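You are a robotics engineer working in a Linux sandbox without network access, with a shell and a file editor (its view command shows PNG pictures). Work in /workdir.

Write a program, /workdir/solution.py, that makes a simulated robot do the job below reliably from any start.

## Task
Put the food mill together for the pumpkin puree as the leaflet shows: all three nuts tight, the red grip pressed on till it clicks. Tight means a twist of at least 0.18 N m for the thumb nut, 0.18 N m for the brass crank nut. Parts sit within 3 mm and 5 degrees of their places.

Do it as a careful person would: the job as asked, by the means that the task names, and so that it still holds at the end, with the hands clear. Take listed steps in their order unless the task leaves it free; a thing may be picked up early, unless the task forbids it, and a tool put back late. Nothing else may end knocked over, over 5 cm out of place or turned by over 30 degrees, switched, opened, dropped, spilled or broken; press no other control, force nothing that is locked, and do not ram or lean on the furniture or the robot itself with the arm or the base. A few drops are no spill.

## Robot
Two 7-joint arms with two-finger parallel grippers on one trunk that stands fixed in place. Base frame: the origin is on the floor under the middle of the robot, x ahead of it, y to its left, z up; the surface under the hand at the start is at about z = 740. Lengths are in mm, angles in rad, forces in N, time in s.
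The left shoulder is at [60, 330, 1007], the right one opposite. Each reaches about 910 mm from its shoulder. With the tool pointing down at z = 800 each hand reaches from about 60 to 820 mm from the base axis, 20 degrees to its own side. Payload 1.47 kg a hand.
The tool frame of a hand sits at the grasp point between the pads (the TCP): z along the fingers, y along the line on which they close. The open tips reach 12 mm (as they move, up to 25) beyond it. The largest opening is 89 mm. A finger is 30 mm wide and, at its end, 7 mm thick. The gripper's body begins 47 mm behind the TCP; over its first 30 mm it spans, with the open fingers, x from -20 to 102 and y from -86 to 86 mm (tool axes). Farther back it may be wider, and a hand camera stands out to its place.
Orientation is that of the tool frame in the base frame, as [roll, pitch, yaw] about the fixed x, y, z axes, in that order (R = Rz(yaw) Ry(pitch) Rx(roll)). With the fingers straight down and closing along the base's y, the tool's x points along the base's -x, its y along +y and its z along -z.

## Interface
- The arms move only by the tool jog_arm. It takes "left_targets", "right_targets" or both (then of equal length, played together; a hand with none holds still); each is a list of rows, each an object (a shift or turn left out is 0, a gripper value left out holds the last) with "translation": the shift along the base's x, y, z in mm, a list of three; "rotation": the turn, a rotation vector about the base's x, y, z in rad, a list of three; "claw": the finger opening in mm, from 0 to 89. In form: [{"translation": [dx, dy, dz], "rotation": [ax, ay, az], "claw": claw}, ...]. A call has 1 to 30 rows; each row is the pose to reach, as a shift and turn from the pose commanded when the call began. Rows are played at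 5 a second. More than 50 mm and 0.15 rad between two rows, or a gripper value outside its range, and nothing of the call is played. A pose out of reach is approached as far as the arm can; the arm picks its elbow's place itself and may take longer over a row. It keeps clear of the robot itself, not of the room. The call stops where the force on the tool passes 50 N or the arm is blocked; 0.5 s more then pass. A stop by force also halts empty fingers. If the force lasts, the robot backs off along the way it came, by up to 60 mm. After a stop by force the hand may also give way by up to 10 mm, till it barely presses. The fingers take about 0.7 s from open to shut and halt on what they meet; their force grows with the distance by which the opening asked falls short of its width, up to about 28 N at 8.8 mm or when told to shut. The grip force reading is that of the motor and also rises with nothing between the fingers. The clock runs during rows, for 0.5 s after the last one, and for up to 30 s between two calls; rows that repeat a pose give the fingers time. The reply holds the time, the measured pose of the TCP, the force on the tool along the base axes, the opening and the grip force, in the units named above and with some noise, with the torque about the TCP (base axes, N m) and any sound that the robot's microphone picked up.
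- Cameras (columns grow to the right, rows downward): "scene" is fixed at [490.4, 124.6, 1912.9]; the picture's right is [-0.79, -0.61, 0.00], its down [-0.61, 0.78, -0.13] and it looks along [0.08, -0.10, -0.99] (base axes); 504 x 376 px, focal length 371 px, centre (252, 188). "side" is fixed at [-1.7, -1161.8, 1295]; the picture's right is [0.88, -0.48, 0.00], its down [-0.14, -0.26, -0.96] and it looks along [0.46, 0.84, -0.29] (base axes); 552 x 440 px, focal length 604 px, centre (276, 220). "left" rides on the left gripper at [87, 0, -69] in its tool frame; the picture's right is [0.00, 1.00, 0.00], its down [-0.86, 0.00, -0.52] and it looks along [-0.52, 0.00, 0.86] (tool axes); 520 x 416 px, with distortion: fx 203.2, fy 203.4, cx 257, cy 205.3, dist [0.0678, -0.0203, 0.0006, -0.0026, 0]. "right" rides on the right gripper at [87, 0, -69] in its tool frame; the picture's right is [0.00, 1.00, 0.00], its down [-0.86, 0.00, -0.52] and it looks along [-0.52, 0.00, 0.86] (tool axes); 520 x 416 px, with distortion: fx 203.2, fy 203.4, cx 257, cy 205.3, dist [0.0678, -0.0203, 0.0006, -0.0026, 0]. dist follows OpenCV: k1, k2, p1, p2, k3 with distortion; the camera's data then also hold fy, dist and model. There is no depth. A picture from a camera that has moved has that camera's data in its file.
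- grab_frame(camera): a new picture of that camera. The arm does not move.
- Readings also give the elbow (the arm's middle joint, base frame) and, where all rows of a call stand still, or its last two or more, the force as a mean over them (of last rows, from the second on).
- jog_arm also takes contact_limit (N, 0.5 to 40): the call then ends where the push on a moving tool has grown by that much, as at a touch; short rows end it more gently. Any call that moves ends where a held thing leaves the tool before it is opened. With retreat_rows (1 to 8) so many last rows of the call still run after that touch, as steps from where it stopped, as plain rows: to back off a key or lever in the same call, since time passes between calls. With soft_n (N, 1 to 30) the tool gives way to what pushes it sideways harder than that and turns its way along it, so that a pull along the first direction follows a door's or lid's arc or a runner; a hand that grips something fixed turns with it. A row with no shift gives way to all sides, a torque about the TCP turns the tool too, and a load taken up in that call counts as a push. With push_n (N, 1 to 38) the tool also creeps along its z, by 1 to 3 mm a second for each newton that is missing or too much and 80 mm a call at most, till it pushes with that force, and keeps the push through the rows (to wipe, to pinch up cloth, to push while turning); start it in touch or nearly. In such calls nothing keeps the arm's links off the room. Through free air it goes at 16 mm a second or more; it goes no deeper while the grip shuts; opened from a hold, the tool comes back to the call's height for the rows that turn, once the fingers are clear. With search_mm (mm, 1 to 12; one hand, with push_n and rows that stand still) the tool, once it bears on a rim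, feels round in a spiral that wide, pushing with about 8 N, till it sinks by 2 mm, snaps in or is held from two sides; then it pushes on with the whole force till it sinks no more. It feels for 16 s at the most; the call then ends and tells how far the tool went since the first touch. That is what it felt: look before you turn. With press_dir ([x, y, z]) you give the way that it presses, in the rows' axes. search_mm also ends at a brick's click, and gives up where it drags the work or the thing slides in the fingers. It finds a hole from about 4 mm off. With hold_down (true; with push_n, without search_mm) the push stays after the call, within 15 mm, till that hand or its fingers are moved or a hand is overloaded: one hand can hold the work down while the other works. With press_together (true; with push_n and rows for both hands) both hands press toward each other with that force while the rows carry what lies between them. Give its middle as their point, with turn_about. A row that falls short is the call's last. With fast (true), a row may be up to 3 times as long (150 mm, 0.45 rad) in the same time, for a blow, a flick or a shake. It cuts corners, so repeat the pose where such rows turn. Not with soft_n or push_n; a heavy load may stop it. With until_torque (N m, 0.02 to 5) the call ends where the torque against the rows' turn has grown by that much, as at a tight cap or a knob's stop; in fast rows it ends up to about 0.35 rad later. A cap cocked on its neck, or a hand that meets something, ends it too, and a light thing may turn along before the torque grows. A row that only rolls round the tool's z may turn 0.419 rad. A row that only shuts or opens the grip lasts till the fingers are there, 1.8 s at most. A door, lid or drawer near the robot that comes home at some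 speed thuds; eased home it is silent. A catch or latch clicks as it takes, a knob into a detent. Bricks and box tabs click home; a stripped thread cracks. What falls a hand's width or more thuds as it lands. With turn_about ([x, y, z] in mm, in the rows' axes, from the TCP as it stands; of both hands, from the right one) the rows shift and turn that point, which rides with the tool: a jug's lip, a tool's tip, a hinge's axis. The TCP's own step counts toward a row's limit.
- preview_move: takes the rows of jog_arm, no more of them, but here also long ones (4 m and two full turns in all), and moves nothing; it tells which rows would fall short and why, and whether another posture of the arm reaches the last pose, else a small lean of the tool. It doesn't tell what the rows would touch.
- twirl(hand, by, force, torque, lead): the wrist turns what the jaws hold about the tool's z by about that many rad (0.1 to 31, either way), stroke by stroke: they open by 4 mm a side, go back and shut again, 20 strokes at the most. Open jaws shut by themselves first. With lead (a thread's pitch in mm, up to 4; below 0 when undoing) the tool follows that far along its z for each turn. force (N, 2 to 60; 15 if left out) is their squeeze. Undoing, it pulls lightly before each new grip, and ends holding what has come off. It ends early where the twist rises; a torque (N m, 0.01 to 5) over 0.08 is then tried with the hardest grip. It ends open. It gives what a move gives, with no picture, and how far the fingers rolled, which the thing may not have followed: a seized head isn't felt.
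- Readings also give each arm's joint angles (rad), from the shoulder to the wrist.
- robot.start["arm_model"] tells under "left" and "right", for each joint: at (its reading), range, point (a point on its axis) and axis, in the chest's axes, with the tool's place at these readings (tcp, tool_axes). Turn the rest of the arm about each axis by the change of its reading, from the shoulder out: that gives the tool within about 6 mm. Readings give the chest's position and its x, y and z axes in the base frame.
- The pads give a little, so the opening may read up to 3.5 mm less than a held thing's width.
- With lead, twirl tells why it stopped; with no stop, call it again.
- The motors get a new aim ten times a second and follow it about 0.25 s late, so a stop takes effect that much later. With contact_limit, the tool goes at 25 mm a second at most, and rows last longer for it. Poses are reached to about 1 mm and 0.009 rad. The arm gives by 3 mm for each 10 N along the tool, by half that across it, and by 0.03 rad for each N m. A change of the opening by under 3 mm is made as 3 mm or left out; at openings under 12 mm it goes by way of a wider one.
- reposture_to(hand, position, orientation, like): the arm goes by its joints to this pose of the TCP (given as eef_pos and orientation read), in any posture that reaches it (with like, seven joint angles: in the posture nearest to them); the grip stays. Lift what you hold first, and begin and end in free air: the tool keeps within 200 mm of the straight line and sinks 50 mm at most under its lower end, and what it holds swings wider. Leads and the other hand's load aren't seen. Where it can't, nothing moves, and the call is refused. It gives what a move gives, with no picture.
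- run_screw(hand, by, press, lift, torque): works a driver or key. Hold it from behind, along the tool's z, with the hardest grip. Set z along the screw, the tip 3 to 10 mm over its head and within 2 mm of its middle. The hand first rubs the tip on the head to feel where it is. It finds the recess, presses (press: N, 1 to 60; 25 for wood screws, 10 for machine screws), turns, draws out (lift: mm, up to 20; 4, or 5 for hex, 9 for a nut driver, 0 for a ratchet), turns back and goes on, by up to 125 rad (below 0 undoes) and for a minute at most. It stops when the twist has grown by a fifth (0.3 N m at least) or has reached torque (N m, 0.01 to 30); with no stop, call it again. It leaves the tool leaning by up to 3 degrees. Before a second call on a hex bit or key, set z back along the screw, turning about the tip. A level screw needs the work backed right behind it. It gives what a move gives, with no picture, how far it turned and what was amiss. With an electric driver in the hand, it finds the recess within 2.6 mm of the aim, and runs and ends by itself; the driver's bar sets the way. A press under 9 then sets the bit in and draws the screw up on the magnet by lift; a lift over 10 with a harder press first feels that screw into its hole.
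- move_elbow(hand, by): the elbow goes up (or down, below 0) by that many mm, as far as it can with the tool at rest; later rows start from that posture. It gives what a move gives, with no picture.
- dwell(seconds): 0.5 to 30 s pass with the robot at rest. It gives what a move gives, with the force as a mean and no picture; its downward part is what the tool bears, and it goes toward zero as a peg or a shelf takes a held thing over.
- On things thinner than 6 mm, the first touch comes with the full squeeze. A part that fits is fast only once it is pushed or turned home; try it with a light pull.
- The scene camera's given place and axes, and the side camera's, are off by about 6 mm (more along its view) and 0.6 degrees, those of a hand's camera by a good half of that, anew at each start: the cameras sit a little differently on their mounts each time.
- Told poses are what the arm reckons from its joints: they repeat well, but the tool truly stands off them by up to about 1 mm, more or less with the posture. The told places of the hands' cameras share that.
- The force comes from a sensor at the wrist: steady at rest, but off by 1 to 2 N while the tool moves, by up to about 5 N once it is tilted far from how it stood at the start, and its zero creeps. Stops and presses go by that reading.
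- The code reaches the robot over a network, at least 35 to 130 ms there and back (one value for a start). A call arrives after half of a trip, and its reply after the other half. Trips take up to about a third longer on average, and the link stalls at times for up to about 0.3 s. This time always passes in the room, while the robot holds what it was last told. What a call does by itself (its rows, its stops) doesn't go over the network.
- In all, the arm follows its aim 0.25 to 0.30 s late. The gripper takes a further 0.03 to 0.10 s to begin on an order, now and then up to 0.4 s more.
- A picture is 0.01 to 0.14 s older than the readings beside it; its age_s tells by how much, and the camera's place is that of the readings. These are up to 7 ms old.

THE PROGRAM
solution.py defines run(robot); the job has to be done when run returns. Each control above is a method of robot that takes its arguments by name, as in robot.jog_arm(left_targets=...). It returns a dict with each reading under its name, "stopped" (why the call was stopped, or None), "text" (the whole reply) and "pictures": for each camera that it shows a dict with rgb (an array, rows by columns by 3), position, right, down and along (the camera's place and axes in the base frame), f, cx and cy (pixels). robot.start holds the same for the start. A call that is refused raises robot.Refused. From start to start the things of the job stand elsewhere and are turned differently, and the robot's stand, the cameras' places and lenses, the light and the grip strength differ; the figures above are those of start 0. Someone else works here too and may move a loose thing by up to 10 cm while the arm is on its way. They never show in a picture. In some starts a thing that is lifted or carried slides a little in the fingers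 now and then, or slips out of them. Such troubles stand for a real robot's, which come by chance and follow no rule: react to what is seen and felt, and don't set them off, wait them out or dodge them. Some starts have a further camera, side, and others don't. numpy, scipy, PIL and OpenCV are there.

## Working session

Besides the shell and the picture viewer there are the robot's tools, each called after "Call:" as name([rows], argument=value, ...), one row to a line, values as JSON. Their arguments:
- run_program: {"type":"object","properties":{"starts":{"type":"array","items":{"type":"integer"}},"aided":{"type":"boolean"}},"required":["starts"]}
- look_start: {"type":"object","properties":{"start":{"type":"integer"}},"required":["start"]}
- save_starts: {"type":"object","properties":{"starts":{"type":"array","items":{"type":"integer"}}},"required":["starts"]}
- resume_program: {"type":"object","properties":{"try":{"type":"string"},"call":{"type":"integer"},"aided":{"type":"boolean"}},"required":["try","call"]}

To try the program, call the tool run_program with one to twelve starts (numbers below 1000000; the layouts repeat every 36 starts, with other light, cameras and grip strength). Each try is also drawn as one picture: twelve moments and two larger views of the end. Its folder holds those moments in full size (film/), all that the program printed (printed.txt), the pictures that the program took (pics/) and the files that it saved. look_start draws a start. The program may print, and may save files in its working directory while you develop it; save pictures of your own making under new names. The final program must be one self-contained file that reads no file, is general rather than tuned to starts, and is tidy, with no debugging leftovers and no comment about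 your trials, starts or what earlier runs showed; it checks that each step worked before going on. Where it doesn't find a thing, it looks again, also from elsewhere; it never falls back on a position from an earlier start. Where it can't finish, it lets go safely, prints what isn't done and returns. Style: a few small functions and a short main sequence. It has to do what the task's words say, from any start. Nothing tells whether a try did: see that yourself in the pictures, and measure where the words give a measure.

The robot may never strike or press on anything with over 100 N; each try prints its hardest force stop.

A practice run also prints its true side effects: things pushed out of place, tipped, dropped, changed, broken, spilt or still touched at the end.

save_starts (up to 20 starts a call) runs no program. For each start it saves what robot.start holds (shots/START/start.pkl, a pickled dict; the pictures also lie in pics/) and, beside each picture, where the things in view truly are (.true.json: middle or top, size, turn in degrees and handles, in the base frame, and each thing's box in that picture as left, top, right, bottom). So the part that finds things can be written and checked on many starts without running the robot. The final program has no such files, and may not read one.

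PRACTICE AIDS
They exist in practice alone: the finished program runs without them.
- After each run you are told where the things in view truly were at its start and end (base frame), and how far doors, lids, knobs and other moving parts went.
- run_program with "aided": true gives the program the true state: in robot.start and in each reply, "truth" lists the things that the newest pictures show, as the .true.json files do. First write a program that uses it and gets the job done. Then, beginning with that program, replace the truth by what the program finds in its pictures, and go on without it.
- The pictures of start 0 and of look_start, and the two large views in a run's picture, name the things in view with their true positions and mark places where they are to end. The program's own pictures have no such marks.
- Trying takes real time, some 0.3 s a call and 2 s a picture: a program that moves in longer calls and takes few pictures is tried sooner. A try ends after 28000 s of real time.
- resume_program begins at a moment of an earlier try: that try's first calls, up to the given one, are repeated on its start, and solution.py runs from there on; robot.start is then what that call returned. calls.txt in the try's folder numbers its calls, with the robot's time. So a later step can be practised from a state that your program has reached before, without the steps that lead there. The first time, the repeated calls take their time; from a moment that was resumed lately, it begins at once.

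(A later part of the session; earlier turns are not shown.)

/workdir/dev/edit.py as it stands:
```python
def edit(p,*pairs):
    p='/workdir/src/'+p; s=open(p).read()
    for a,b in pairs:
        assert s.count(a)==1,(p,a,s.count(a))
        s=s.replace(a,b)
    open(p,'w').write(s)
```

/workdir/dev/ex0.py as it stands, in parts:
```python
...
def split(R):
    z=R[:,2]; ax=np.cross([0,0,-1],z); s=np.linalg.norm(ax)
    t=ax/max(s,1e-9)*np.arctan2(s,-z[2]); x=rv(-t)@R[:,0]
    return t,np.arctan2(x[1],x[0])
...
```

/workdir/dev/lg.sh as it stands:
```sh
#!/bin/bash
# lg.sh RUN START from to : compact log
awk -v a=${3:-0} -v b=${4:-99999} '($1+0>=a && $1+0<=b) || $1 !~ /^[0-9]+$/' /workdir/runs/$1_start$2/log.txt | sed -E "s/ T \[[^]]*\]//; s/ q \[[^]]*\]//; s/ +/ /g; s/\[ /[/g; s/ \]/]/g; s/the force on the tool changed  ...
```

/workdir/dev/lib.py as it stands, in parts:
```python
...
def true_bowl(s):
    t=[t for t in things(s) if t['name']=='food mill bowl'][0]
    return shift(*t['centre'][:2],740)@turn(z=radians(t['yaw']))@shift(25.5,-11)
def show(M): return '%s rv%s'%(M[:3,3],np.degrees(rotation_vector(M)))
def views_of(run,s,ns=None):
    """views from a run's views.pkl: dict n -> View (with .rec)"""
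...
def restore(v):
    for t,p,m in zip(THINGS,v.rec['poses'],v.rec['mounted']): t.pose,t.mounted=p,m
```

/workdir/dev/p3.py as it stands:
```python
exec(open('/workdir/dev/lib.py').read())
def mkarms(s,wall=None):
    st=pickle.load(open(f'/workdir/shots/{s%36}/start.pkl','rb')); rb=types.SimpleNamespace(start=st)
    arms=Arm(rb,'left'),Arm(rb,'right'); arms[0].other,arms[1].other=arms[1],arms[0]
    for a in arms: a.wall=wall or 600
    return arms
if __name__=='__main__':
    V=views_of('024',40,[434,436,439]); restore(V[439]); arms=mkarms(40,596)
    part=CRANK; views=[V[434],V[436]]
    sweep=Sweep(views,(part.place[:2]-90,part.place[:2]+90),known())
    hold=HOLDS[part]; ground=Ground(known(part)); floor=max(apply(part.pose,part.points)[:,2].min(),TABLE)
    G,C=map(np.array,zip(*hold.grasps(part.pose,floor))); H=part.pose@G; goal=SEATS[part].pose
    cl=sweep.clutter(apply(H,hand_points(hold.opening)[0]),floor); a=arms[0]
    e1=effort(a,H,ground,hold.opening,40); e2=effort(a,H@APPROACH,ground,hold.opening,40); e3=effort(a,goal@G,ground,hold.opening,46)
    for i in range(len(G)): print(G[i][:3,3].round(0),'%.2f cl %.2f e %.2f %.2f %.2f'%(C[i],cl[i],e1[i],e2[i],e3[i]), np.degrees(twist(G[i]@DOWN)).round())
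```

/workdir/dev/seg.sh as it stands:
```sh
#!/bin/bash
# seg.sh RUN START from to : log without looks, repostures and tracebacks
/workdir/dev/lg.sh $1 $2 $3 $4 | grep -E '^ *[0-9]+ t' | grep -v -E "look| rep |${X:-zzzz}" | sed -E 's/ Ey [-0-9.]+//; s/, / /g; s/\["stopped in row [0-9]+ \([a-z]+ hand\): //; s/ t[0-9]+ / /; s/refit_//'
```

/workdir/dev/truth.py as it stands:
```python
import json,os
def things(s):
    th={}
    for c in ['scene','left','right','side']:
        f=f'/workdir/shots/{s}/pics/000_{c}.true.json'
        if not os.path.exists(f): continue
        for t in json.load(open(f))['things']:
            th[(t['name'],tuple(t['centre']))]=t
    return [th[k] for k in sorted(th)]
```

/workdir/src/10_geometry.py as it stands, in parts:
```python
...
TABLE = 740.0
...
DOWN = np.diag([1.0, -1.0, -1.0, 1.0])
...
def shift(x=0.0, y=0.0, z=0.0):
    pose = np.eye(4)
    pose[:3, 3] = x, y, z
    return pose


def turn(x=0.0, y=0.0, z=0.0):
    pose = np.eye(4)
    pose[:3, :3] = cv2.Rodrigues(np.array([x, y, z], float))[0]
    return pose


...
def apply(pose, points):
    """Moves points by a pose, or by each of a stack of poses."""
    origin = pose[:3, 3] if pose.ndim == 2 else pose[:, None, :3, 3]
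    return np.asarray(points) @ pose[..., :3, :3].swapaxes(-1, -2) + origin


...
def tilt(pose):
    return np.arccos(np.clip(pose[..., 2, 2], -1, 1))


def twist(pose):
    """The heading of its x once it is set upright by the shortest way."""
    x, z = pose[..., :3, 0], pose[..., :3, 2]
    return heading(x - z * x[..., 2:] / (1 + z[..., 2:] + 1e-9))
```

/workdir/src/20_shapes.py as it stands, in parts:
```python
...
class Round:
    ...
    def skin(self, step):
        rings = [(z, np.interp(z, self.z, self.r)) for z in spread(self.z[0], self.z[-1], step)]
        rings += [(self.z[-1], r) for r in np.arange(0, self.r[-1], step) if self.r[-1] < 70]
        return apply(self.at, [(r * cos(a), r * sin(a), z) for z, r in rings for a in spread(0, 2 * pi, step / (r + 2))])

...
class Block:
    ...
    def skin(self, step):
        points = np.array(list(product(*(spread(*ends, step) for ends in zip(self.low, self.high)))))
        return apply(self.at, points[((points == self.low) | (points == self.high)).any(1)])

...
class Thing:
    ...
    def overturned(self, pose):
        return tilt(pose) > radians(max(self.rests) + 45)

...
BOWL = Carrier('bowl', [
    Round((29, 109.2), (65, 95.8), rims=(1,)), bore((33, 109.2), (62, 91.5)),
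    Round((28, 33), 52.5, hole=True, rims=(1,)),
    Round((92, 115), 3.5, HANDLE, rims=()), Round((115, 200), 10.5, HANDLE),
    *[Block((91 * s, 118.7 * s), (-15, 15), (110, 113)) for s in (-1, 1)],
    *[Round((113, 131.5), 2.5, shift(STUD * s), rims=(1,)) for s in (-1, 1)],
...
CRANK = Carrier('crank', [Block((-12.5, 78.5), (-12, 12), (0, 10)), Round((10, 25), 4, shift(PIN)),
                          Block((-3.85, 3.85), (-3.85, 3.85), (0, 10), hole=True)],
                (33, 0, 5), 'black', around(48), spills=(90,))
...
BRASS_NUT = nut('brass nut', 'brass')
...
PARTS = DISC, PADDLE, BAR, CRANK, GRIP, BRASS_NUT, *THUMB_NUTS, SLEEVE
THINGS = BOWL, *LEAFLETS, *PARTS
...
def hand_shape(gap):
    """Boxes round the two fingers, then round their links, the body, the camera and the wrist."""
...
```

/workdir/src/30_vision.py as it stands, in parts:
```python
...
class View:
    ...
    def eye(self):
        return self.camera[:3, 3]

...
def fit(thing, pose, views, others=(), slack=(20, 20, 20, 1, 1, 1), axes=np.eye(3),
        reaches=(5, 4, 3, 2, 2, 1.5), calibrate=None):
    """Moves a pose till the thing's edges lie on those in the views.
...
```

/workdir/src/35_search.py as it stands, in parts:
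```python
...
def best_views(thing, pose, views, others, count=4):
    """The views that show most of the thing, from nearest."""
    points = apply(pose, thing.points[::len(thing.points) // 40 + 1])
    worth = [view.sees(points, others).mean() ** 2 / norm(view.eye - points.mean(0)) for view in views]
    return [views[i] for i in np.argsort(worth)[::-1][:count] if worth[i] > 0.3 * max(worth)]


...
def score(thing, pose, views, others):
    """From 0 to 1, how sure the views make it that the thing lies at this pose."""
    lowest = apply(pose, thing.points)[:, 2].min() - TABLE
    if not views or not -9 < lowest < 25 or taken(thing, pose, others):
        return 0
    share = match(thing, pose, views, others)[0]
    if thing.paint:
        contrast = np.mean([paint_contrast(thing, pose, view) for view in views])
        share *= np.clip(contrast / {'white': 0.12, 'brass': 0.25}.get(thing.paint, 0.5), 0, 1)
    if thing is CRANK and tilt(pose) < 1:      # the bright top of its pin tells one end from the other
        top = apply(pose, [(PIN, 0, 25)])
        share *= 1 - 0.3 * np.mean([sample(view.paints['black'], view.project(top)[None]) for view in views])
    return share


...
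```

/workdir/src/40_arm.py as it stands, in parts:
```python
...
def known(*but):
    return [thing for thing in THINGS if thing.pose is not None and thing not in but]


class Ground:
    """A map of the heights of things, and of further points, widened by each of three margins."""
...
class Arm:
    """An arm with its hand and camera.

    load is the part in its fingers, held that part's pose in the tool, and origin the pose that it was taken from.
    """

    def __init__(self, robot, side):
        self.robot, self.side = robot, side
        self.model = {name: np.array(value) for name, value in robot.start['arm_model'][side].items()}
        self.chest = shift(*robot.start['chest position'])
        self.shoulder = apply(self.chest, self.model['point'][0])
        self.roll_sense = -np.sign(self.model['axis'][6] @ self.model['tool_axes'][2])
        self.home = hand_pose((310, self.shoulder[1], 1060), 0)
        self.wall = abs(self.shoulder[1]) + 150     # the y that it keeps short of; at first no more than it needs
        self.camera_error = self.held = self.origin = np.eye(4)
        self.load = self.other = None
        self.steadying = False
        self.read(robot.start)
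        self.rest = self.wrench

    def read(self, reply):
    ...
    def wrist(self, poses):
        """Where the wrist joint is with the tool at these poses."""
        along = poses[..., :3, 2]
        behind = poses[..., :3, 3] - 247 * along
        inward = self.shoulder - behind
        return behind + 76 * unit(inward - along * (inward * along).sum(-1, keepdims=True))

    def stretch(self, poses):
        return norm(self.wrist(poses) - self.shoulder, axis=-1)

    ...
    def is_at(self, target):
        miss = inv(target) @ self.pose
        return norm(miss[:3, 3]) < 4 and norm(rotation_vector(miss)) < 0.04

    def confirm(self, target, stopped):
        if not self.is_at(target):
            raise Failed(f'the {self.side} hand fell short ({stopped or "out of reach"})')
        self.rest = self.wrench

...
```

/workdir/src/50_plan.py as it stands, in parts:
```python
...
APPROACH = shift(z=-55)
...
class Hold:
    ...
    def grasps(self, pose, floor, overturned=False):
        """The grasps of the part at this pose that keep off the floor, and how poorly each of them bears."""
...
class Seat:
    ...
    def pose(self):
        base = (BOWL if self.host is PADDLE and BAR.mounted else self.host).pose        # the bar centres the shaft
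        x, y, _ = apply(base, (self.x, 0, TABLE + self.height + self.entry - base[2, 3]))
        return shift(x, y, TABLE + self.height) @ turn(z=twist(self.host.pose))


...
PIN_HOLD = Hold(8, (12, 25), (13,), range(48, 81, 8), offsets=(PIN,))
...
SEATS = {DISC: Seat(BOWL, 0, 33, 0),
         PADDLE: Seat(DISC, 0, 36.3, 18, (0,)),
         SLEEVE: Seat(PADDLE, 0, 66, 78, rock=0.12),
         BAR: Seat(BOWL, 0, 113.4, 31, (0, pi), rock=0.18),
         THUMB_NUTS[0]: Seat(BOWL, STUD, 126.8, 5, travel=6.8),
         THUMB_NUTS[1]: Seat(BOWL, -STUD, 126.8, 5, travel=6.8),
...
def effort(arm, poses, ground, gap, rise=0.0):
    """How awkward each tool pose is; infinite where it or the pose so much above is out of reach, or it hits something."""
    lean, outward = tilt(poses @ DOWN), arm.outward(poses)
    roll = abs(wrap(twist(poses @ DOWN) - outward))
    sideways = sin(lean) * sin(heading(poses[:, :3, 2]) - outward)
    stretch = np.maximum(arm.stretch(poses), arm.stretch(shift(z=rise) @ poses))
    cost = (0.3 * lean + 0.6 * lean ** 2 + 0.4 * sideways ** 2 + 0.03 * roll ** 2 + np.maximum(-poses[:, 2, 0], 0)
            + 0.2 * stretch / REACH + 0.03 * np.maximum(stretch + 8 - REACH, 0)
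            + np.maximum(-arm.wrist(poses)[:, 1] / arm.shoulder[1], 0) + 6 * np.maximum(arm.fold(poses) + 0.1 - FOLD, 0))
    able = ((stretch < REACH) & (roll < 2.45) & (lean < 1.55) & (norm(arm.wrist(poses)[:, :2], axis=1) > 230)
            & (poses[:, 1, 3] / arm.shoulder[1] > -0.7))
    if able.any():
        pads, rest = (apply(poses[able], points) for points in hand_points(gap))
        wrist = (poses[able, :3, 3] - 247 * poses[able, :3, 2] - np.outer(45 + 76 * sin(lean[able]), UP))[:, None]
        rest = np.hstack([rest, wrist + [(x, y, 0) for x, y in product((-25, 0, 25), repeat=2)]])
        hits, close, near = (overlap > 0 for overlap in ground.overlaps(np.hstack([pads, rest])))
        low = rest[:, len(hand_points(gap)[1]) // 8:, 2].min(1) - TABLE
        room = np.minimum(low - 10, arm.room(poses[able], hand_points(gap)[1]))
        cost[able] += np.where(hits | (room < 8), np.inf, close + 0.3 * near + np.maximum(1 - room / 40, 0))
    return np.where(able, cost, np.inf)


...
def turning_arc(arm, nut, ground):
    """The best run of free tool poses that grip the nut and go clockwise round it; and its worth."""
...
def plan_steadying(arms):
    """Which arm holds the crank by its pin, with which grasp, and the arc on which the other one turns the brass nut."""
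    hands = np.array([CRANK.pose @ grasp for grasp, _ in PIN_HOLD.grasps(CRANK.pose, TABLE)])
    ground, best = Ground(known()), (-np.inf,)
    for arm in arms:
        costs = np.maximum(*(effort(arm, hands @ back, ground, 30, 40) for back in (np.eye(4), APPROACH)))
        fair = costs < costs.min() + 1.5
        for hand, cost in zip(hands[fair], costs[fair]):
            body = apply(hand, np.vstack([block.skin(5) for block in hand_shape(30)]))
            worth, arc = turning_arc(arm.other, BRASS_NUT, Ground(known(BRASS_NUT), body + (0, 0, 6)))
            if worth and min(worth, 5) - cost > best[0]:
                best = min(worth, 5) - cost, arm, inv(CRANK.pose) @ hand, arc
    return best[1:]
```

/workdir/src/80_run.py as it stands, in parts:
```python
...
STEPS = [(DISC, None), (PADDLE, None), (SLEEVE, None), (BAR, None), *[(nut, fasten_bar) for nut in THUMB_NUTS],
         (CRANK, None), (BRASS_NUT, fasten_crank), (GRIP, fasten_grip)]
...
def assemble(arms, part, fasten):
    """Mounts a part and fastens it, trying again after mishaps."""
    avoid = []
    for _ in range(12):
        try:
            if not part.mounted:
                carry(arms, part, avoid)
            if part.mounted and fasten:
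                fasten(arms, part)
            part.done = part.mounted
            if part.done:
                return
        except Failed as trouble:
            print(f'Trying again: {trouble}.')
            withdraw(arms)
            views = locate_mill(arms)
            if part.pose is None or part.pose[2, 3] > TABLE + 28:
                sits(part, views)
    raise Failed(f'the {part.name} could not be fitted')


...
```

View /workdir/v/a.png

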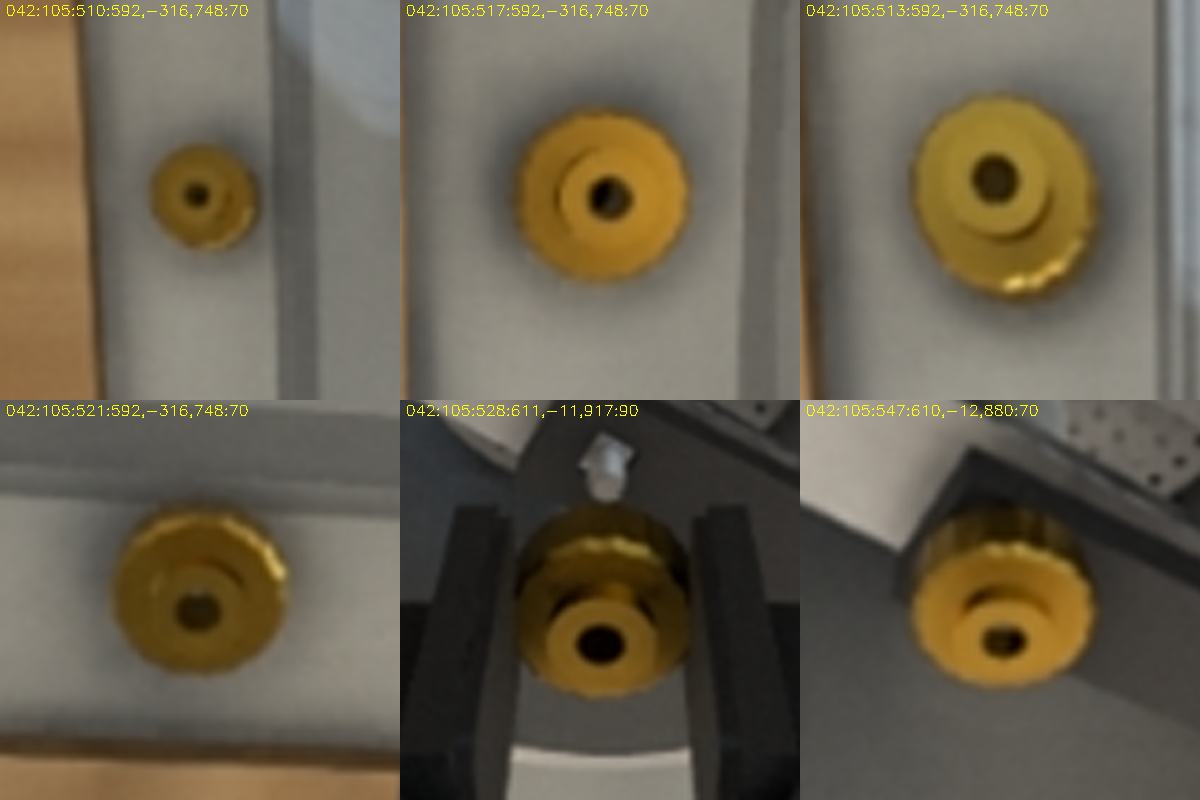

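```bash
cd /workdir; export OMP_NUM_THREADS=1
cat > dev/n2.py <<'E'
exec(open('/workdir/dev/lib.py').read())
import re,os
for d in sorted(glob.glob('/workdir/runs/0[34]*_start*'))[::-1][int(sys.argv[1])::2][:17]:
    if not os.path.exists(d+'/views.pkl'): continue
    run,s=re.search(r'(\d+)_start(\d+)',d).groups(); looks=[]; jobs=[]
    for l in open(d+'/log.txt',errors='ignore'):
        w=l.split()
        if len(w)<5 or not w[0].isdigit(): continue
        if w[3]=='look': looks.append(int(w[0]))
        if '> locate' in l: looks=[]
        m=re.search(r'= settle (.*nut) \[([^]]*)\] y\S+ t(\S+)',l)
        if m and (float(m[3])<10 or float(m[3])>170): jobs.append((m[1],np.array(m[2].split(),float),float(m[3]),looks[-4:]))
    V=views_of(run,s,[n for j in jobs for n in j[3]])
    for name,c,t,ns in jobs:
        views=[V[n] for n in ns]; restore(views[-1]); part=[p for p in PARTS if p.name==name][0]; part.pose=None; out=[]
        for tip,z in (0,c[2]-7.5),(180,c[2]+7.5):
            p=shift(*c[:2],z)@turn(y=radians(tip)); vs=best_views(part,p,views,known()); q=fit(part,p,vs,known(),(20,20,6,.4,.4,.4))
            out.append((score(part,q,vs,known()),apply(q,part.points)[:,2].min()-TABLE,np.degrees(tilt(q))))
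        print(run,s,name[:5],'t%.0f'%t,len(ns),'up %.2f low %.1f t%.0f'%out[0],'inv %.2f low %.1f t%.0f'%out[1],'ratio %.2f'%(out[1][0]/max(out[0][0],.01)),flush=True)
E
(timeout 100 python dev/n2.py 0 > /tmp/a.txt &  timeout 100 python dev/n2.py 1 > /tmp/b.txt; wait); cat /tmp/a.txt /tmp/b.txt | sort -k3,3 -k17,17n | awk '{print}' | cut -c1-100
```

```text
037 81 brass t0 2 up 0.73 low -1.0 t3 inv 0.46 low 2.5 t175 ratio 0.63
035 58 brass t0 2 up 0.58 low -2.0 t8 inv 0.37 low 2.7 t177 ratio 0.64
036 62 brass t0 4 up 0.56 low 6.6 t7 inv 0.36 low 9.7 t177 ratio 0.65
037 83 brass t8 4 up 0.53 low 7.7 t8 inv 0.34 low 11.3 t175 ratio 0.65
036 62 brass t0 4 up 0.57 low 6.4 t6 inv 0.38 low 10.3 t176 ratio 0.66
037 77 brass t0 4 up 0.58 low -0.9 t3 inv 0.38 low 2.0 t180 ratio 0.66
042 114 brass t0 2 up 0.63 low -2.3 t5 inv 0.42 low 3.1 t178 ratio 0.66
035 58 brass t0 4 up 0.61 low -1.6 t1 inv 0.40 low 1.7 t177 ratio 0.67
036 53 brass t0 2 up 0.78 low -1.4 t2 inv 0.52 low 1.1 t173 ratio 0.67
037 79 brass t0 4 up 0.56 low -2.2 t2 inv 0.37 low 0.9 t179 ratio 0.67
042 105 brass t0 4 up 0.63 low -1.7 t2 inv 0.42 low 1.5 t179 ratio 0.67
042 119 brass t0 4 up 0.57 low 6.3 t2 inv 0.38 low 9.1 t179 ratio 0.67
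035 58 brass t0 2 up 0.72 low -1.6 t7 inv 0.48 low 1.9 t172 ratio 0.68
036 69 brass t0 4 up 0.61 low -2.0 t2 inv 0.41 low 1.0 t179 ratio 0.68
037 85 brass t0 2 up 0.70 low -2.8 t3 inv 0.47 low 0.4 t179 ratio 0.68
042 121 brass t0 2 up 0.68 low -1.9 t3 inv 0.47 low 1.5 t179 ratio 0.70
042 89 brass t0 2 up 0.70 low -2.2 t4 inv 0.49 low -0.4 t168 ratio 0.70
036 47 brass t0 4 up 0.55 low 5.6 t4 inv 0.39 low 8.6 t178 ratio 0.71
037 84 brass t0 2 up 0.66 low 0.3 t11 inv 0.47 low 1.3 t177 ratio 0.71
036 75 brass t0 4 up 0.59 low -2.0 t1 inv 0.43 low 0.8 t177 ratio 0.72
037 78 brass t0 4 up 0.64 low -1.1 t1 inv 0.46 low 0.5 t179 ratio 0.72
042 87 brass t0 2 up 0.63 low -0.9 t14 inv 0.45 low 0.7 t175 ratio 0.72
042 111 brass t0 4 up 0.52 low -2.9 t11 inv 0.38 low -0.4 t171 ratio 0.74
036 67 brass t0 4 up 0.66 low -2.3 t2 inv 0.50 low -0.3 t179 ratio 0.76
036 75 brass t0 4 up 0.55 low -2.4 t2 inv 0.42 low -0.1 t177 ratio 0.76
037 85 brass t0 4 up 0.57 low -3.4 t8 inv 0.43 low -1.3 t174 ratio 0.76
042 105 brass t0 4 up 0.61 low -4.9 t2 inv 0.56 low -2.1 t178 ratio 0.92
042 87 first t0 4 up 0.75 low -1.4 t0 inv 0.49 low 1.4 t179 ratio 0.65
042 114 first t0 4 up 0.72 low -1.4 t0 inv 0.47 low 1.4 t175 ratio 0.66
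035 49 first t0 2 up 0.71 low 5.7 t5 inv 0.48 low 8.3 t179 ratio 0.68
037 84 first t0 2 up 0.78 low -1.3 t3 inv 0.54 low 1.1 t175 ratio 0.68
036 75 first t0 2 up 0.71 low 6.5 t3 inv 0.49 low 9.4 t180 ratio 0.69
042 87 first t0 2 up 0.75 low -1.4 t2 inv 0.52 low 0.6 t174 ratio 0.69
037 78 first t0 2 up 0.74 low 6.5 t4 inv 0.52 low 9.0 t179 ratio 0.70
037 80 first t0 2 up 0.69 low -3.5 t1 inv 0.48 low -0.1 t179 ratio 0.70
037 85 first t0 2 up 0.70 low -3.4 t5 inv 0.49 low -0.1 t177 ratio 0.70
042 111 first t0 2 up 0.68 low 5.8 t6 inv 0.48 low 9.3 t179 ratio 0.70
042 86 first t0 2 up 0.73 low -1.4 t3 inv 0.51 low 1.0 t178 ratio 0.70
035 49 first t0 2 up 0.71 low -1.7 t1 inv 0.51 low 0.9 t180 ratio 0.71
036 47 first t0 2 up 0.63 low -2.9 t6 inv 0.45 low 0.4 t178 ratio 0.71
036 72 first t0 2 up 0.75 low 5.3 t5 inv 0.53 low 8.7 t176 ratio 0.71
037 81 first t0 2 up 0.73 low -2.1 t2 inv 0.52 low 0.6 t179 ratio 0.71
037 84 first t0 2 up 0.70 low -1.7 t6 inv 0.50 low 1.8 t174 ratio 0.71
042 105 first t0 2 up 0.71 low -1.9 t1 inv 0.50 low 0.9 t178 ratio 0.71
042 119 first t0 2 up 0.70 low -2.1 t6 inv 0.49 low 1.0 t176 ratio 0.71
035 49 first t0 2 up 0.73 low -1.7 t1 inv 0.53 low 1.1 t179 ratio 0.72
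036 53 first t0 2 up 0.75 low -1.5 t2 inv 0.54 low 0.9 t178 ratio 0.72
042 89 first t0 2 up 0.70 low -2.8 t2 inv 0.51 low 0.4 t178 ratio 0.72
037 77 first t0 2 up 0.68 low -2.8 t3 inv 0.49 low 0.4 t177 ratio 0.73
037 83 first t0 2 up 0.63 low -2.1 t4 inv 0.46 low 1.1 t178 ratio 0.73
036 62 first t0 2 up 0.69 low -2.0 t2 inv 0.51 low 1.0 t177 ratio 0.74
036 69 first t0 2 up 0.61 low 2.0 t4 inv 0.45 low 5.2 t174 ratio 0.74
042 121 first t0 2 up 0.66 low 5.7 t7 inv 0.49 low 9.5 t173 ratio 0.74
037 79 first t0 2 up 0.70 low -2.5 t2 inv 0.53 low 0.4 t178 ratio 0.75
036 67 first t0 2 up 0.69 low -2.8 t6 inv 0.52 low 1.1 t173 ratio 0.76
042 87 secon t0 4 up 0.76 low -1.4 t1 inv 0.48 low 1.0 t173 ratio 0.63
036 62 secon t0 4 up 0.74 low -1.9 t4 inv 0.47 low 1.2 t175 ratio 0.64
042 111 secon t0 4 up 0.73 low -1.1 t4 inv 0.49 low 1.7 t177 ratio 0.67
042 121 secon t0 4 up 0.70 low -1.8 t2 inv 0.47 low 0.8 t177 ratio 0.68
042 121 secon t0 4 up 0.73 low -1.8 t1 inv 0.51 low 1.1 t175 ratio 0.69
036 67 secon t0 2 up 0.74 low 6.9 t5 inv 0.52 low 9.4 t178 ratio 0.70
036 53 secon t0 2 up 0.73 low -2.5 t4 inv 0.52 low 0.3 t179 ratio 0.71
036 69 secon t0 2 up 0.73 low -1.6 t3 inv 0.52 low 1.1 t178 ratio 0.71
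036 72 secon t0 2 up 0.75 low -1.4 t1 inv 0.53 low 0.8 t177 ratio 0.71
036 75 secon t0 2 up 0.72 low -3.2 t3 inv 0.51 low -0.6 t179 ratio 0.71
037 85 secon t0 2 up 0.70 low 5.6 t6 inv 0.50 low 9.1 t174 ratio 0.71
042 105 secon t0 2 up 0.69 low 5.6 t7 inv 0.49 low 9.1 t176 ratio 0.71
042 114 secon t0 2 up 0.72 low 6.1 t6 inv 0.51 low 9.1 t179 ratio 0.71
037 78 secon t0 2 up 0.73 low -2.2 t4 inv 0.53 low 0.1 t178 ratio 0.72
042 86 secon t0 2 up 0.74 low 7.1 t5 inv 0.53 low 9.5 t179 ratio 0.72
037 81 secon t0 2 up 0.69 low 5.7 t6 inv 0.50 low 9.3 t176 ratio 0.73
037 83 secon t0 2 up 0.70 low -2.7 t3 inv 0.51 low 0.7 t178 ratio 0.73
037 84 secon t0 2 up 0.76 low -1.6 t3 inv 0.55 low 1.0 t179 ratio 0.73
042 119 secon t0 2 up 0.70 low -2.7 t4 inv 0.51 low 0.2 t177 ratio 0.73
042 89 secon t0 2 up 0.73 low -2.9 t2 inv 0.53 low 0.2 t178 ratio 0.73
036 47 secon t0 2 up 0.65 low -6.9 t7 inv 0.48 low -3.0 t174 ratio 0.74
037 79 secon t0 2 up 0.67 low -2.7 t6 inv 0.50 low -0.0 t174 ratio 0.74
037 80 secon t0 2 up 0.68 low -1.4 t1 inv 0.50 low 1.4 t178 ratio 0.74
042 87 secon t0 2 up 0.70 low -2.3 t7 inv 0.53 low 0.3 t173 ratio 0.75
036 62 secon t0 2 up 0.62 low -4.3 t12 inv 0.51 low -0.6 t173 ratio 0.82
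```

```bash
cd /workdir; export OMP_NUM_THREADS=1
cat > dev/n3.py <<'E'
exec(open('/workdir/dev/p3.py').read().split("if __name__")[0])
V=views_of('042',114,[479]); restore(V[479]); arms=mkarms(114,596)
for p in PARTS: p.done=p.mounted
hands = np.array([CRANK.pose @ grasp for grasp, _ in PIN_HOLD.grasps(CRANK.pose, TABLE)]); ground=Ground(known())
print(show(CRANK.pose))
for arm in arms:
    costs = np.maximum(*(effort(arm, hands @ back, ground, 30, 40) for back in (np.eye(4), APPROACH)))
    fair = costs < costs.min() + 2.5
    for hand, cost in zip(hands[fair], costs[fair]):
        body = apply(hand, np.vstack([block.skin(5) for block in hand_shape(30)]))
        worth, arc = turning_arc(arm.other, BRASS_NUT, Ground(known(BRASS_NUT), body + (0, 0, 6)))
        print(arm.side,'%.2f lean %.0f yaw %.0f worth %.2f'%(cost,np.degrees(tilt(hand@DOWN)),np.degrees(twist(hand@DOWN)),worth),arm.wrist(hand).round(), arc is not None and (len(arc),np.degrees(tilt(arc[0]@DOWN)).round(),arm.other.stretch(arc).max().round()))
E
python dev/n3.py; grep -a -h "> screw" runs/037_start78/log.txt runs/030_start42/log.txt | cut -c1-100; grep -a -l "meet the other arm" runs/0[234]*/log.txt
```

```text
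[629.44 -70.57 863.37] rv[  4.04   3.89 -91.4 ]
left 2.18 lean 43 yaw -91 worth 0.00 [ 563.   64. 1059.] False
left 2.11 lean 43 yaw -77 worth 0.00 [ 516.   54. 1046.] False
left 2.06 lean 44 yaw -63 worth 0.00 [ 477.   37. 1032.] False
left 2.05 lean 45 yaw -48 worth 0.00 [ 448.   18. 1022.] False
left 2.10 lean 46 yaw -33 worth 0.00 [ 429.   -6. 1020.] False
left 2.28 lean 47 yaw -19 worth 0.00 [ 414.  -40. 1027.] False
left 2.52 lean 48 yaw -4 worth 0.00 [ 404.  -84. 1035.] False
left 2.78 lean 50 yaw 11 worth 0.00 [ 403. -134. 1043.] False
left 3.05 lean 51 yaw 27 worth 0.00 [ 412. -185. 1049.] False
left 2.26 lean 43 yaw -106 worth 0.00 [ 614.   64. 1070.] False
left 2.39 lean 51 yaw -91 worth 0.00 [ 561.   82. 1035.] False
left 2.31 lean 51 yaw -77 worth 0.00 [ 508.   68. 1020.] False
left 2.25 lean 52 yaw -63 worth 0.00 [ 465.   48. 1003.] False
left 2.23 lean 53 yaw -48 worth 0.00 [436.  29. 988.] False
left 2.27 lean 54 yaw -34 worth 0.00 [419.   8. 987.] False
left 2.43 lean 55 yaw -19 worth 0.00 [404. -28. 999.] False
left 2.70 lean 56 yaw -4 worth 0.00 [ 391.  -77. 1009.] False
left 3.01 lean 57 yaw 11 worth 0.00 [ 387. -133. 1017.] False
left 3.31 lean 59 yaw 26 worth 0.00 [ 395. -191. 1022.] False
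left 2.49 lean 51 yaw -106 worth 0.00 [ 619.   84. 1046.] False
left 2.63 lean 59 yaw -91 worth 0.00 [ 559.   97. 1009.] False
left 2.53 lean 59 yaw -77 worth 0.00 [501.  78. 995.] False
left 2.46 lean 60 yaw -63 worth 0.00 [454.  53. 975.] False
left 2.44 lean 61 yaw -49 worth 0.00 [426.  34. 953.] False
left 2.47 lean 62 yaw -34 worth 0.00 [416.  21. 954.] False
left 2.61 lean 63 yaw -19 worth 0.00 [399. -15. 972.] False
left 2.91 lean 64 yaw -5 worth 0.00 [381. -70. 984.] False
left 3.25 lean 65 yaw 10 worth 0.00 [ 374. -132.  990.] False
left 3.59 lean 67 yaw 26 worth 3.18 [ 382. -196.  993.] (6, np.float64(0.0), np.float64(568.0))
left 2.73 lean 59 yaw -106 worth 0.00 [ 622.  101. 1019.] False
left 2.71 lean 70 yaw -35 worth 0.00 [422.  37. 925.] False
left 2.82 lean 71 yaw -20 worth 0.00 [398.  -4. 950.] False
left 3.14 lean 72 yaw -5 worth 3.18 [375. -64. 959.] (6, np.float64(0.0), np.float64(568.0))
left 3.51 lean 73 yaw 10 worth 4.69 [ 365. -131.  962.] (13, np.float64(0.0), np.float64(568.0))
left 3.40 lean 80 yaw -6 worth 3.68 [370. -60. 935.] (8, np.float64(0.0), np.float64(568.0))
right 2.33 lean 43 yaw -77 worth 0.00 [ 512.    6. 1089.] False
right 2.29 lean 44 yaw -63 worth 0.00 [ 468.  -22. 1076.] False
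right 2.24 lean 45 yaw -48 worth 0.00 [ 434.  -60. 1063.] False
right 2.19 lean 46 yaw -33 worth 0.00 [ 409. -103. 1048.] False
right 2.14 lean 47 yaw -19 worth 0.00 [ 395. -148. 1030.] False
right 2.11 lean 48 yaw -4 worth 0.00 [ 390. -188. 1013.] False
right 2.12 lean 50 yaw 11 worth 0.00 [ 391. -217. 1000.] False
right 2.16 lean 51 yaw 27 worth 0.00 [ 401. -241. 1002.] False
right 2.23 lean 52 yaw 42 worth 0.00 [ 423. -270. 1012.] False
right 2.33 lean 52 yaw 57 worth 1.70 [ 456. -302. 1023.] (5, np.float64(24.0), np.float64(534.0))
right 2.43 lean 53 yaw 73 worth 0.00 [ 498. -330. 1033.] False
right 2.52 lean 53 yaw 89 worth 0.00 [ 546. -349. 1042.] False
right 2.58 lean 53 yaw 104 worth 0.00 [ 598. -355. 1052.] False
right 2.60 lean 52 yaw 120 worth 1.52 [ 649. -348. 1062.] (5, np.float64(32.0), np.float64(504.0))
right 2.65 lean 51 yaw -77 worth 0.00 [ 506.   31. 1064.] False
right 2.52 lean 52 yaw -63 worth 0.00 [ 458.   -1. 1052.] False
right 2.47 lean 53 yaw -48 worth 0.00 [ 421.  -45. 1039.] False
right 2.40 lean 54 yaw -34 worth 0.00 [ 395.  -95. 1024.] False
right 2.34 lean 55 yaw -19 worth 0.00 [ 381. -148. 1006.] False
right 2.31 lean 56 yaw -4 worth 0.00 [ 378. -194.  984.] False
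right 2.31 lean 57 yaw 11 worth 0.00 [ 379. -221.  965.] False
right 2.36 lean 59 yaw 26 worth 0.00 [ 386. -237.  970.] False
right 2.44 lean 60 yaw 42 worth 1.52 [ 409. -270.  986.] (5, np.float64(32.0), np.float64(530.0))
right 2.55 lean 60 yaw 57 worth 2.63 [ 445. -310.  999.] (15, np.float64(32.0), np.float64(631.0))
right 2.67 lean 61 yaw 73 worth 2.63 [ 492. -344. 1008.] (15, np.float64(32.0), np.float64(631.0))
right 2.77 lean 61 yaw 89 worth 2.80 [ 546. -366. 1016.] (17, np.float64(32.0), np.float64(631.0))
right 2.84 lean 61 yaw 104 worth 2.88 [ 604. -375. 1024.] (18, np.float64(32.0), np.float64(631.0))
right 2.86 lean 60 yaw 120 worth 2.80 [ 661. -368. 1034.] (17, np.float64(32.0), np.float64(631.0))
right 2.97 lean 59 yaw -77 worth 0.00 [ 502.   53. 1036.] False
right 2.83 lean 60 yaw -63 worth 0.00 [ 450.   17. 1025.] False
right 2.72 lean 61 yaw -49 worth 0.00 [ 410.  -31. 1013.] False
right 2.64 lean 62 yaw -34 worth 0.00 [ 384.  -88. 1000.] False
right 2.57 lean 63 yaw -19 worth 0.00 [ 372. -148.  983.] False
right 2.53 lean 64 yaw -5 worth 0.00 [ 372. -203.  960.] False
right 2.66 lean 65 yaw 10 worth 1.92 [ 372. -227.  929.] (8, np.float64(32.0), np.float64(631.0))
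right 2.83 lean 67 yaw 26 worth 2.26 [ 374. -226.  943.] (11, np.float64(32.0), np.float64(631.0))
right 2.72 lean 68 yaw 41 worth 2.72 [ 399. -267.  965.] (16, np.float64(32.0), np.float64(631.0))
right 2.80 lean 68 yaw 57 worth 3.04 [ 437. -315.  975.] (16, np.float64(24.0), np.float64(631.0))
right 2.93 lean 69 yaw 73 worth 3.40 [ 487. -354.  981.] (20, np.float64(24.0), np.float64(631.0))
right 3.04 lean 69 yaw 89 worth 3.48 [ 546. -380.  987.] (21, np.float64(24.0), np.float64(631.0))
right 3.11 lean 69 yaw 104 worth 3.48 [ 608. -390.  993.] (21, np.float64(24.0), np.float64(631.0))
right 3.13 lean 68 yaw 120 worth 3.40 [ 672. -384. 1001.] (20, np.float64(24.0), np.float64(631.0))
right 2.90 lean 70 yaw -35 worth 0.00 [375. -81. 975.] False
right 3.12 lean 71 yaw -20 worth 0.00 [ 365. -147.  963.] False
right 3.84 lean 72 yaw -5 worth 1.67 [ 371. -212.  946.] (6, np.float64(32.0), np.float64(631.0))
right 4.33 lean 73 yaw 10 worth 2.15 [ 378. -249.  902.] (10, np.float64(32.0), np.float64(631.0))
right 3.83 lean 76 yaw 57 worth 3.36 [ 432. -319.  951.] (16, np.float64(16.0), np.float64(632.0))
right 3.21 lean 77 yaw 73 worth 4.01 [ 484. -362.  953.] (19, np.float64(8.0), np.float64(634.0))
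right 3.33 lean 77 yaw 89 worth 4.41 [ 546. -391.  956.] (23, np.float64(8.0), np.float64(634.0))
right 3.40 lean 77 yaw 105 worth 4.03 [ 612. -402.  960.] (23, np.float64(16.0), np.float64(632.0))
right 3.65 lean 85 yaw 89 worth 4.41 [ 546. -397.  923.] (23, np.float64(8.0), np.float64(634.0))
 167 t307 w786    > screw right arc 37 pitch 0
 289 t485 w1235    > screw left arc 37 pitch 0
 477 t789 w1954    > screw left arc 23 pitch 8
 575 t996 w2718    > screw left arc 23 pitch 8
 221 t372 w784    > screw right arc 37 pitch 0
 360 t555 w1155    > screw left arc 37 pitch 0
 531 t816 w1644    > screw left arc 24 pitch 0
 626 t951 w2014    > screw left arc 24 pitch 0
 681 t1001 w2186    > screw left arc 24 pitch 0
runs/042_start114/log.txt
```

```bash
cd /workdir; export OMP_NUM_THREADS=1; cp -r src src_old11
cat > /tmp/e.py <<'E'
exec(open('dev/edit.py').read())
edit('35_search.py',("""    if thing is CRANK and tilt(pose) < 1: ""","""    if thing.radius < 20 and thing.overturned(pose):        # the collar of a nut, which then shows, has faint edges
        share *= 1.19
    if thing is CRANK and tilt(pose) < 1: """))
edit('40_arm.py',("""    load is the part in its fingers, held that part's pose in the tool, and origin the pose that it was taken from.
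""","""    load is the part in its fingers, held that part's pose in the tool, and origin the pose that it was taken from.
    balked lists the tool poses that it failed to get to.
"""),("        self.steadying = False\n        self.read(robot.start)","        self.steadying, self.balked = False, []\n        self.read(robot.start)"),
("""        if not self.is_at(target):
            raise""","""        if not self.is_at(target):
            self.balked.append(target)
            raise"""))
edit('50_plan.py',("""    able = ((stretch""","""    for pose in arm.balked:
        cost += (norm((poses - pose)[:, :2, 3], axis=1) < 70) & (norm((poses - pose)[:, :3, :3], axis=(1, 2)) < 0.5)
    able = ((stretch"""),
("""        fair = costs < costs.min() + 1.5
""","""        costs += 4 * np.maximum(-arm.wrist(hands)[:, 1] / arm.shoulder[1], 0)       # the arms are not to cross
        fair = costs < costs.min() + 1.5
"""))
edit('80_run.py',("    avoid = []\n","    avoid, searches = [], 0\n"),("""            print(f'Trying again: {trouble}.')
""","""            searches += str(trouble).endswith('not found')
            if searches > 1:
                raise
            print(f'Trying again: {trouble}.')
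"""))
E
python /tmp/e.py
cat > dev/n4.py <<'E'
exec(open('/workdir/dev/p3.py').read().split("if __name__")[0])
print([(t.name,round(t.radius,1)) for t in PARTS])
for s in range(int(sys.argv[1]),36,2):
    arms=mkarms(s,596)
    for t in THINGS: t.pose,t.mounted=None,False
    BOWL.pose=true_bowl(s)
    for p,_ in STEPS[:-1]: p.pose=SEATS[p].home if p is not BRASS_NUT else SEATS[p].pose; p.mounted=True
    CRANK.pose=CRANK.pose@turn(y=0.09)
    plan=plan_steadying(arms)
    if not plan: print(s,'NONE'); continue
    a,g,arc=plan; h=CRANK.pose@g
    print(s,BOWL.pose[:2,3].round(),'%.0f'%np.degrees(twist(BOWL.pose)),a.side,'lean %.0f yaw %.0f'%(np.degrees(tilt(h@DOWN)),np.degrees(twist(h@DOWN))),a.wrist(h).round(),len(arc),np.degrees(tilt(arc[0]@DOWN)).round(),flush=True)
E
(timeout 100 python dev/n4.py 0 > /tmp/a.txt &  timeout 100 python dev/n4.py 1 > /tmp/b.txt; wait); cat /tmp/a.txt /tmp/b.txt | sort -n
```

```text
0 [616. -60.] -90 right lean 69 yaw 74 [ 481. -347.  981.] 23 0.0
[('sieve disc', np.float64(60.7)), ('paddle', np.float64(83.1)), ('cross bar', np.float64(119.9)), ('crank', np.float64(47.3)), ('red grip', np.float64(26.0)), ('brass nut', np.float64(13.2)), ('first thumb nut', np.float64(13.2)), ('second thumb nut', np.float64(13.2)), ('sleeve', np.float64(25.9))]
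[('sieve disc', np.float64(60.7)), ('paddle', np.float64(83.1)), ('cross bar', np.float64(119.9)), ('crank', np.float64(47.3)), ('red grip', np.float64(26.0)), ('brass nut', np.float64(13.2)), ('first thumb nut', np.float64(13.2)), ('second thumb nut', np.float64(13.2)), ('sleeve', np.float64(25.9))]
1 [666. -60.] -90 right lean 77 yaw 74 [ 528. -356.  952.] 19 16.0
2 [616. -10.] -90 right lean 68 yaw 58 [ 430. -260.  971.] 24 0.0
3 [603.  30.] -91 right lean 68 yaw 57 [ 412. -220.  967.] 25 0.0
4 [616. -10.] -90 right lean 68 yaw 58 [ 430. -261.  971.] 24 0.0
5 [666.  40.] -90 right lean 69 yaw 74 [ 531. -249.  975.] 24 0.0
6 [633. -71.] -91 right lean 77 yaw 73 [ 490. -364.  953.] 23 8.0
7 [ 616. -113.] -91 right lean 77 yaw 73 [ 473. -406.  954.] 19 8.0
8 [616. -60.] -90 right lean 68 yaw 58 [ 430. -310.  975.] 18 0.0
9 [666.  40.] -90 right lean 69 yaw 74 [ 531. -250.  975.] 24 0.0
10 [666. -60.] -90 right lean 77 yaw 74 [ 528. -355.  952.] 19 16.0
11 [617. -64.] -89 right lean 68 yaw 59 [ 436. -316.  976.] 23 0.0
12 [666.  40.] -90 right lean 69 yaw 74 [ 531. -249.  975.] 24 0.0
13 [616. -12.] -90 right lean 68 yaw 58 [ 430. -262.  971.] 23 0.0
14 [716.  90.] -90 right lean 77 yaw 74 [ 578. -207.  947.] 23 8.0
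15 [616. -10.] -90 right lean 68 yaw 58 [ 430. -261.  971.] 24 0.0
16 [ 627. -117.] -87 right lean 77 yaw 77 [ 506. -419.  955.] 19 16.0
17 [618. -17.] -89 right lean 69 yaw 75 [ 489. -307.  979.] 23 0.0
18 [616.  40.] -90 right lean 68 yaw 43 [ 392. -171.  951.] 15 0.0
19 [666.  90.] -90 right lean 68 yaw 58 [ 480. -164.  964.] 25 0.0
20 [ 666. -110.] -90 right lean 69 yaw 74 [ 531. -397.  983.] 17 24.0
21 [ 617. -120.] -90 right lean 77 yaw 74 [ 480. -415.  955.] 16 8.0
22 [639.  34.] -88 right lean 68 yaw 60 [ 462. -224.  969.] 24 0.0
23 [616. -10.] -90 right lean 68 yaw 58 [ 430. -261.  971.] 24 0.0
24 [657.  26.] -89 right lean 68 yaw 59 [ 476. -229.  969.] 24 0.0
25 [666. -60.] -90 right lean 77 yaw 74 [ 528. -356.  952.] 19 16.0
26 [666. -10.] -90 right lean 69 yaw 74 [ 531. -299.  978.] 23 0.0
27 [616. -10.] -90 right lean 68 yaw 58 [ 430. -260.  971.] 24 0.0
28 [608. -72.] -91 right lean 68 yaw 57 [ 418. -318.  975.] 23 0.0
29 [ 600. -122.] -88 right lean 77 yaw 76 [ 473. -421.  955.] 21 8.0
30 [666. -60.] -90 right lean 77 yaw 74 [ 528. -356.  952.] 19 16.0
31 [633. -25.] -89 right lean 69 yaw 75 [ 504. -315.  979.] 23 0.0
32 [616. -60.] -90 right lean 68 yaw 58 [ 430. -310.  975.] 18 0.0
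33 [617. -15.] -88 right lean 69 yaw 76 [ 492. -307.  979.] 23 0.0
34 [666. -60.] -90 right lean 77 yaw 74 [ 528. -356.  952.] 19 16.0
35 [496. -11.] 7 left lean 68 yaw -126 [ 657.  227. 1003.] 9 0.0
```

```bash
cd /workdir; export OMP_NUM_THREADS=1; W=170 dev/seg.sh 042 86 532 790 | grep -E '^ *[0-9]+ (=|>|FAILED|REF)' | grep -v -E "find 0.[0-9]+ (red|brass)" | head -70; awk '$1>=533 && $1<=660' runs/042_start86/log.txt | grep look | awk '{printf $1" "}'
```

```text
 538 = mill True m0.67/870 bowl [719.3 116. 806.] y-94.9 t0.0
 538 = mill True m0.67/838 bowl [719.3 116. 806.] y-94.9 t0.0
 538 = part False m0.29/260 crank [702.4 58.7 876.] y-96.6 t0.0
 538 = sits False crank
 542 = mill True m0.64/867 bowl [719. 116. 806.] y-94.9 t0.0
 542 = part True m0.48/280 paddle [720.8 90.9 829.] y-96.6 t0.8
 542 > locate crank
 562 = find 0.31 crank [718.6 -417.6 750.4] y-35.9 t167.0
 567 = find 0.26 crank [718.6 -419.5 751.1] y172.6 t168.5
 589 = find 0.36 crank [716.4 -418.6 765.4] y179.0 t87.2
 594 = find 0.22 crank [716.7 -418.7 762.3] y169.3 t85.0
 616 = find 0.41 crank [716.7 -418.7 765.4] y179.2 t88.4
 621 = find 0.24 crank [692. -419. 765.2] y-166.8 t84.9
 643 = find 0.37 crank [689.9 -416.7 751.2] y-167.5 t166.4
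 648 = find 0.25 crank [690.5 -419.4 751.2] y165.9 t168.3
 648 = settle crank [690.5 -419.4 752.2] y165.9 t168.3
 648 = plan_carry none
 652 = plan_carry 14.45 right lean 63>46 yaw 8>180 goal [471.6 -0. 751.7]
 652 = plan_carry none
 652 = plan_carry 1.32 right lean 12>12 yaw 0>0 goal [498.1 1.1 763.6]
 652 = plan_carry none
 652 = plan_carry 1.29 right lean 12>12 yaw 0>45 goal [487.6 24.2 763.6]
 652 = plan_carry 13.91 left lean 63>46 yaw 53>180 goal [471.6 -0. 751.7]
 652 = plan_carry 1.29 right lean 12>12 yaw 0>90 goal [463.9 33.1 763.6]
 652 = plan_carry 14.21 right lean 63>46 yaw 98>-180 goal [471.6 -0. 751.7]
 652 = plan_carry 1.34 right lean 12>12 yaw 0>135 goal [440.8 22.6 763.6]
 652 = plan_carry 13.65 right lean 63>46 yaw 143>180 goal [471.6 -0. 751.7]
 652 = plan_carry 1.50 right lean 12>12 yaw 0>-180 goal [431.9 -1.1 763.6]
 652 = plan_carry none
 652 = plan_carry none
 652 = plan_carry 1.44 right lean 12>12 yaw 0>-90 goal [466.1 -33.1 763.6]
 652 = plan_carry 13.52 left lean 63>46 yaw -82>-180 goal [471.6 -0. 751.7]
 652 = plan_carry 1.35 right lean 12>12 yaw 0>-45 goal [489.2 -22.6 763.6]
 652 = plan_carry 14.00 right lean 66>46 yaw 128>-180 goal [449. 0. 813.8]
 652 = next_carry False 1.44 tilt 168
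 652 > pick crank
 656 FAILED in pick the fingers do not get round the crank
 656 FAILED in carry the fingers do not get round the crank
 665 = mill True m0.67/873 bowl [719. 115.8 806.] y-94.9 t0.0
 669 = mill True m0.66/870 bowl [719. 115.9 806.] y-94.9 t0.0
 669 = part True m0.56/279 paddle [720.8 91.1 828.3] y-96.5 t0.6
 669 > locate crank
 676 = find 0.23 crank [690. -409. 753.7] y5.8 t106.0
 698 = find 0.33 crank [691.6 -418.9 765.2] y-179.6 t87.4
 703 = find 0.26 crank [659.4 -448.6 757.1] y90.9 t81.9
 725 = find 0.41 crank [716.2 -418.4 765.8] y177.9 t88.5
 730 = find 0.23 crank [692. -418.4 765.4] y-168.1 t85.0
 752 = find 0.39 crank [691.8 -418.6 765.5] y-177.9 t87.1
 757 = find 0.19 crank [690.6 -418.2 766.6] y180.0 t86.0
 779 = find 0.26 crank [718.9 -416.1 753.7] y-3.1 t80.8
 784 = find 0.09 crank [718.2 -417. 751.5] y-2.0 t98.4
 784 FAILED in locate the crank was not found
 784 FAILED in carry the crank was not found
536 538 540 542 545 547 549 551 556 558 560 562 565 567 572 574 576 578 583 585 587 589 592 594 599 601 603 605 610 612 614 616 619 621 626 628 630 632 637 639 641 643 646 648 650 652 655 
```

```bash
cd /workdir; export OMP_NUM_THREADS=1; python dev/v2.py 042:86:536:700,80,800:260 042:86:538:700,80,800:260 042:86:549:700,80,800:260 042:86:547:700,80,800:260 042:86:648:700,-418,760:260 042:86:558:700,80,800:260; grep -a -i "crank" runs/042_start86/printed.txt | tail -5 | cut -c1-300
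```

```text
Trying again: the crank was not found.
Trying again: the crank is not clearly seen where a hand can reach it.
Trying again: the fingers do not get round the crank.
Trying again: the crank is not clearly seen where a hand can reach it.
Not done: crank, brass nut, red grip (the crank could not be fitted).
```

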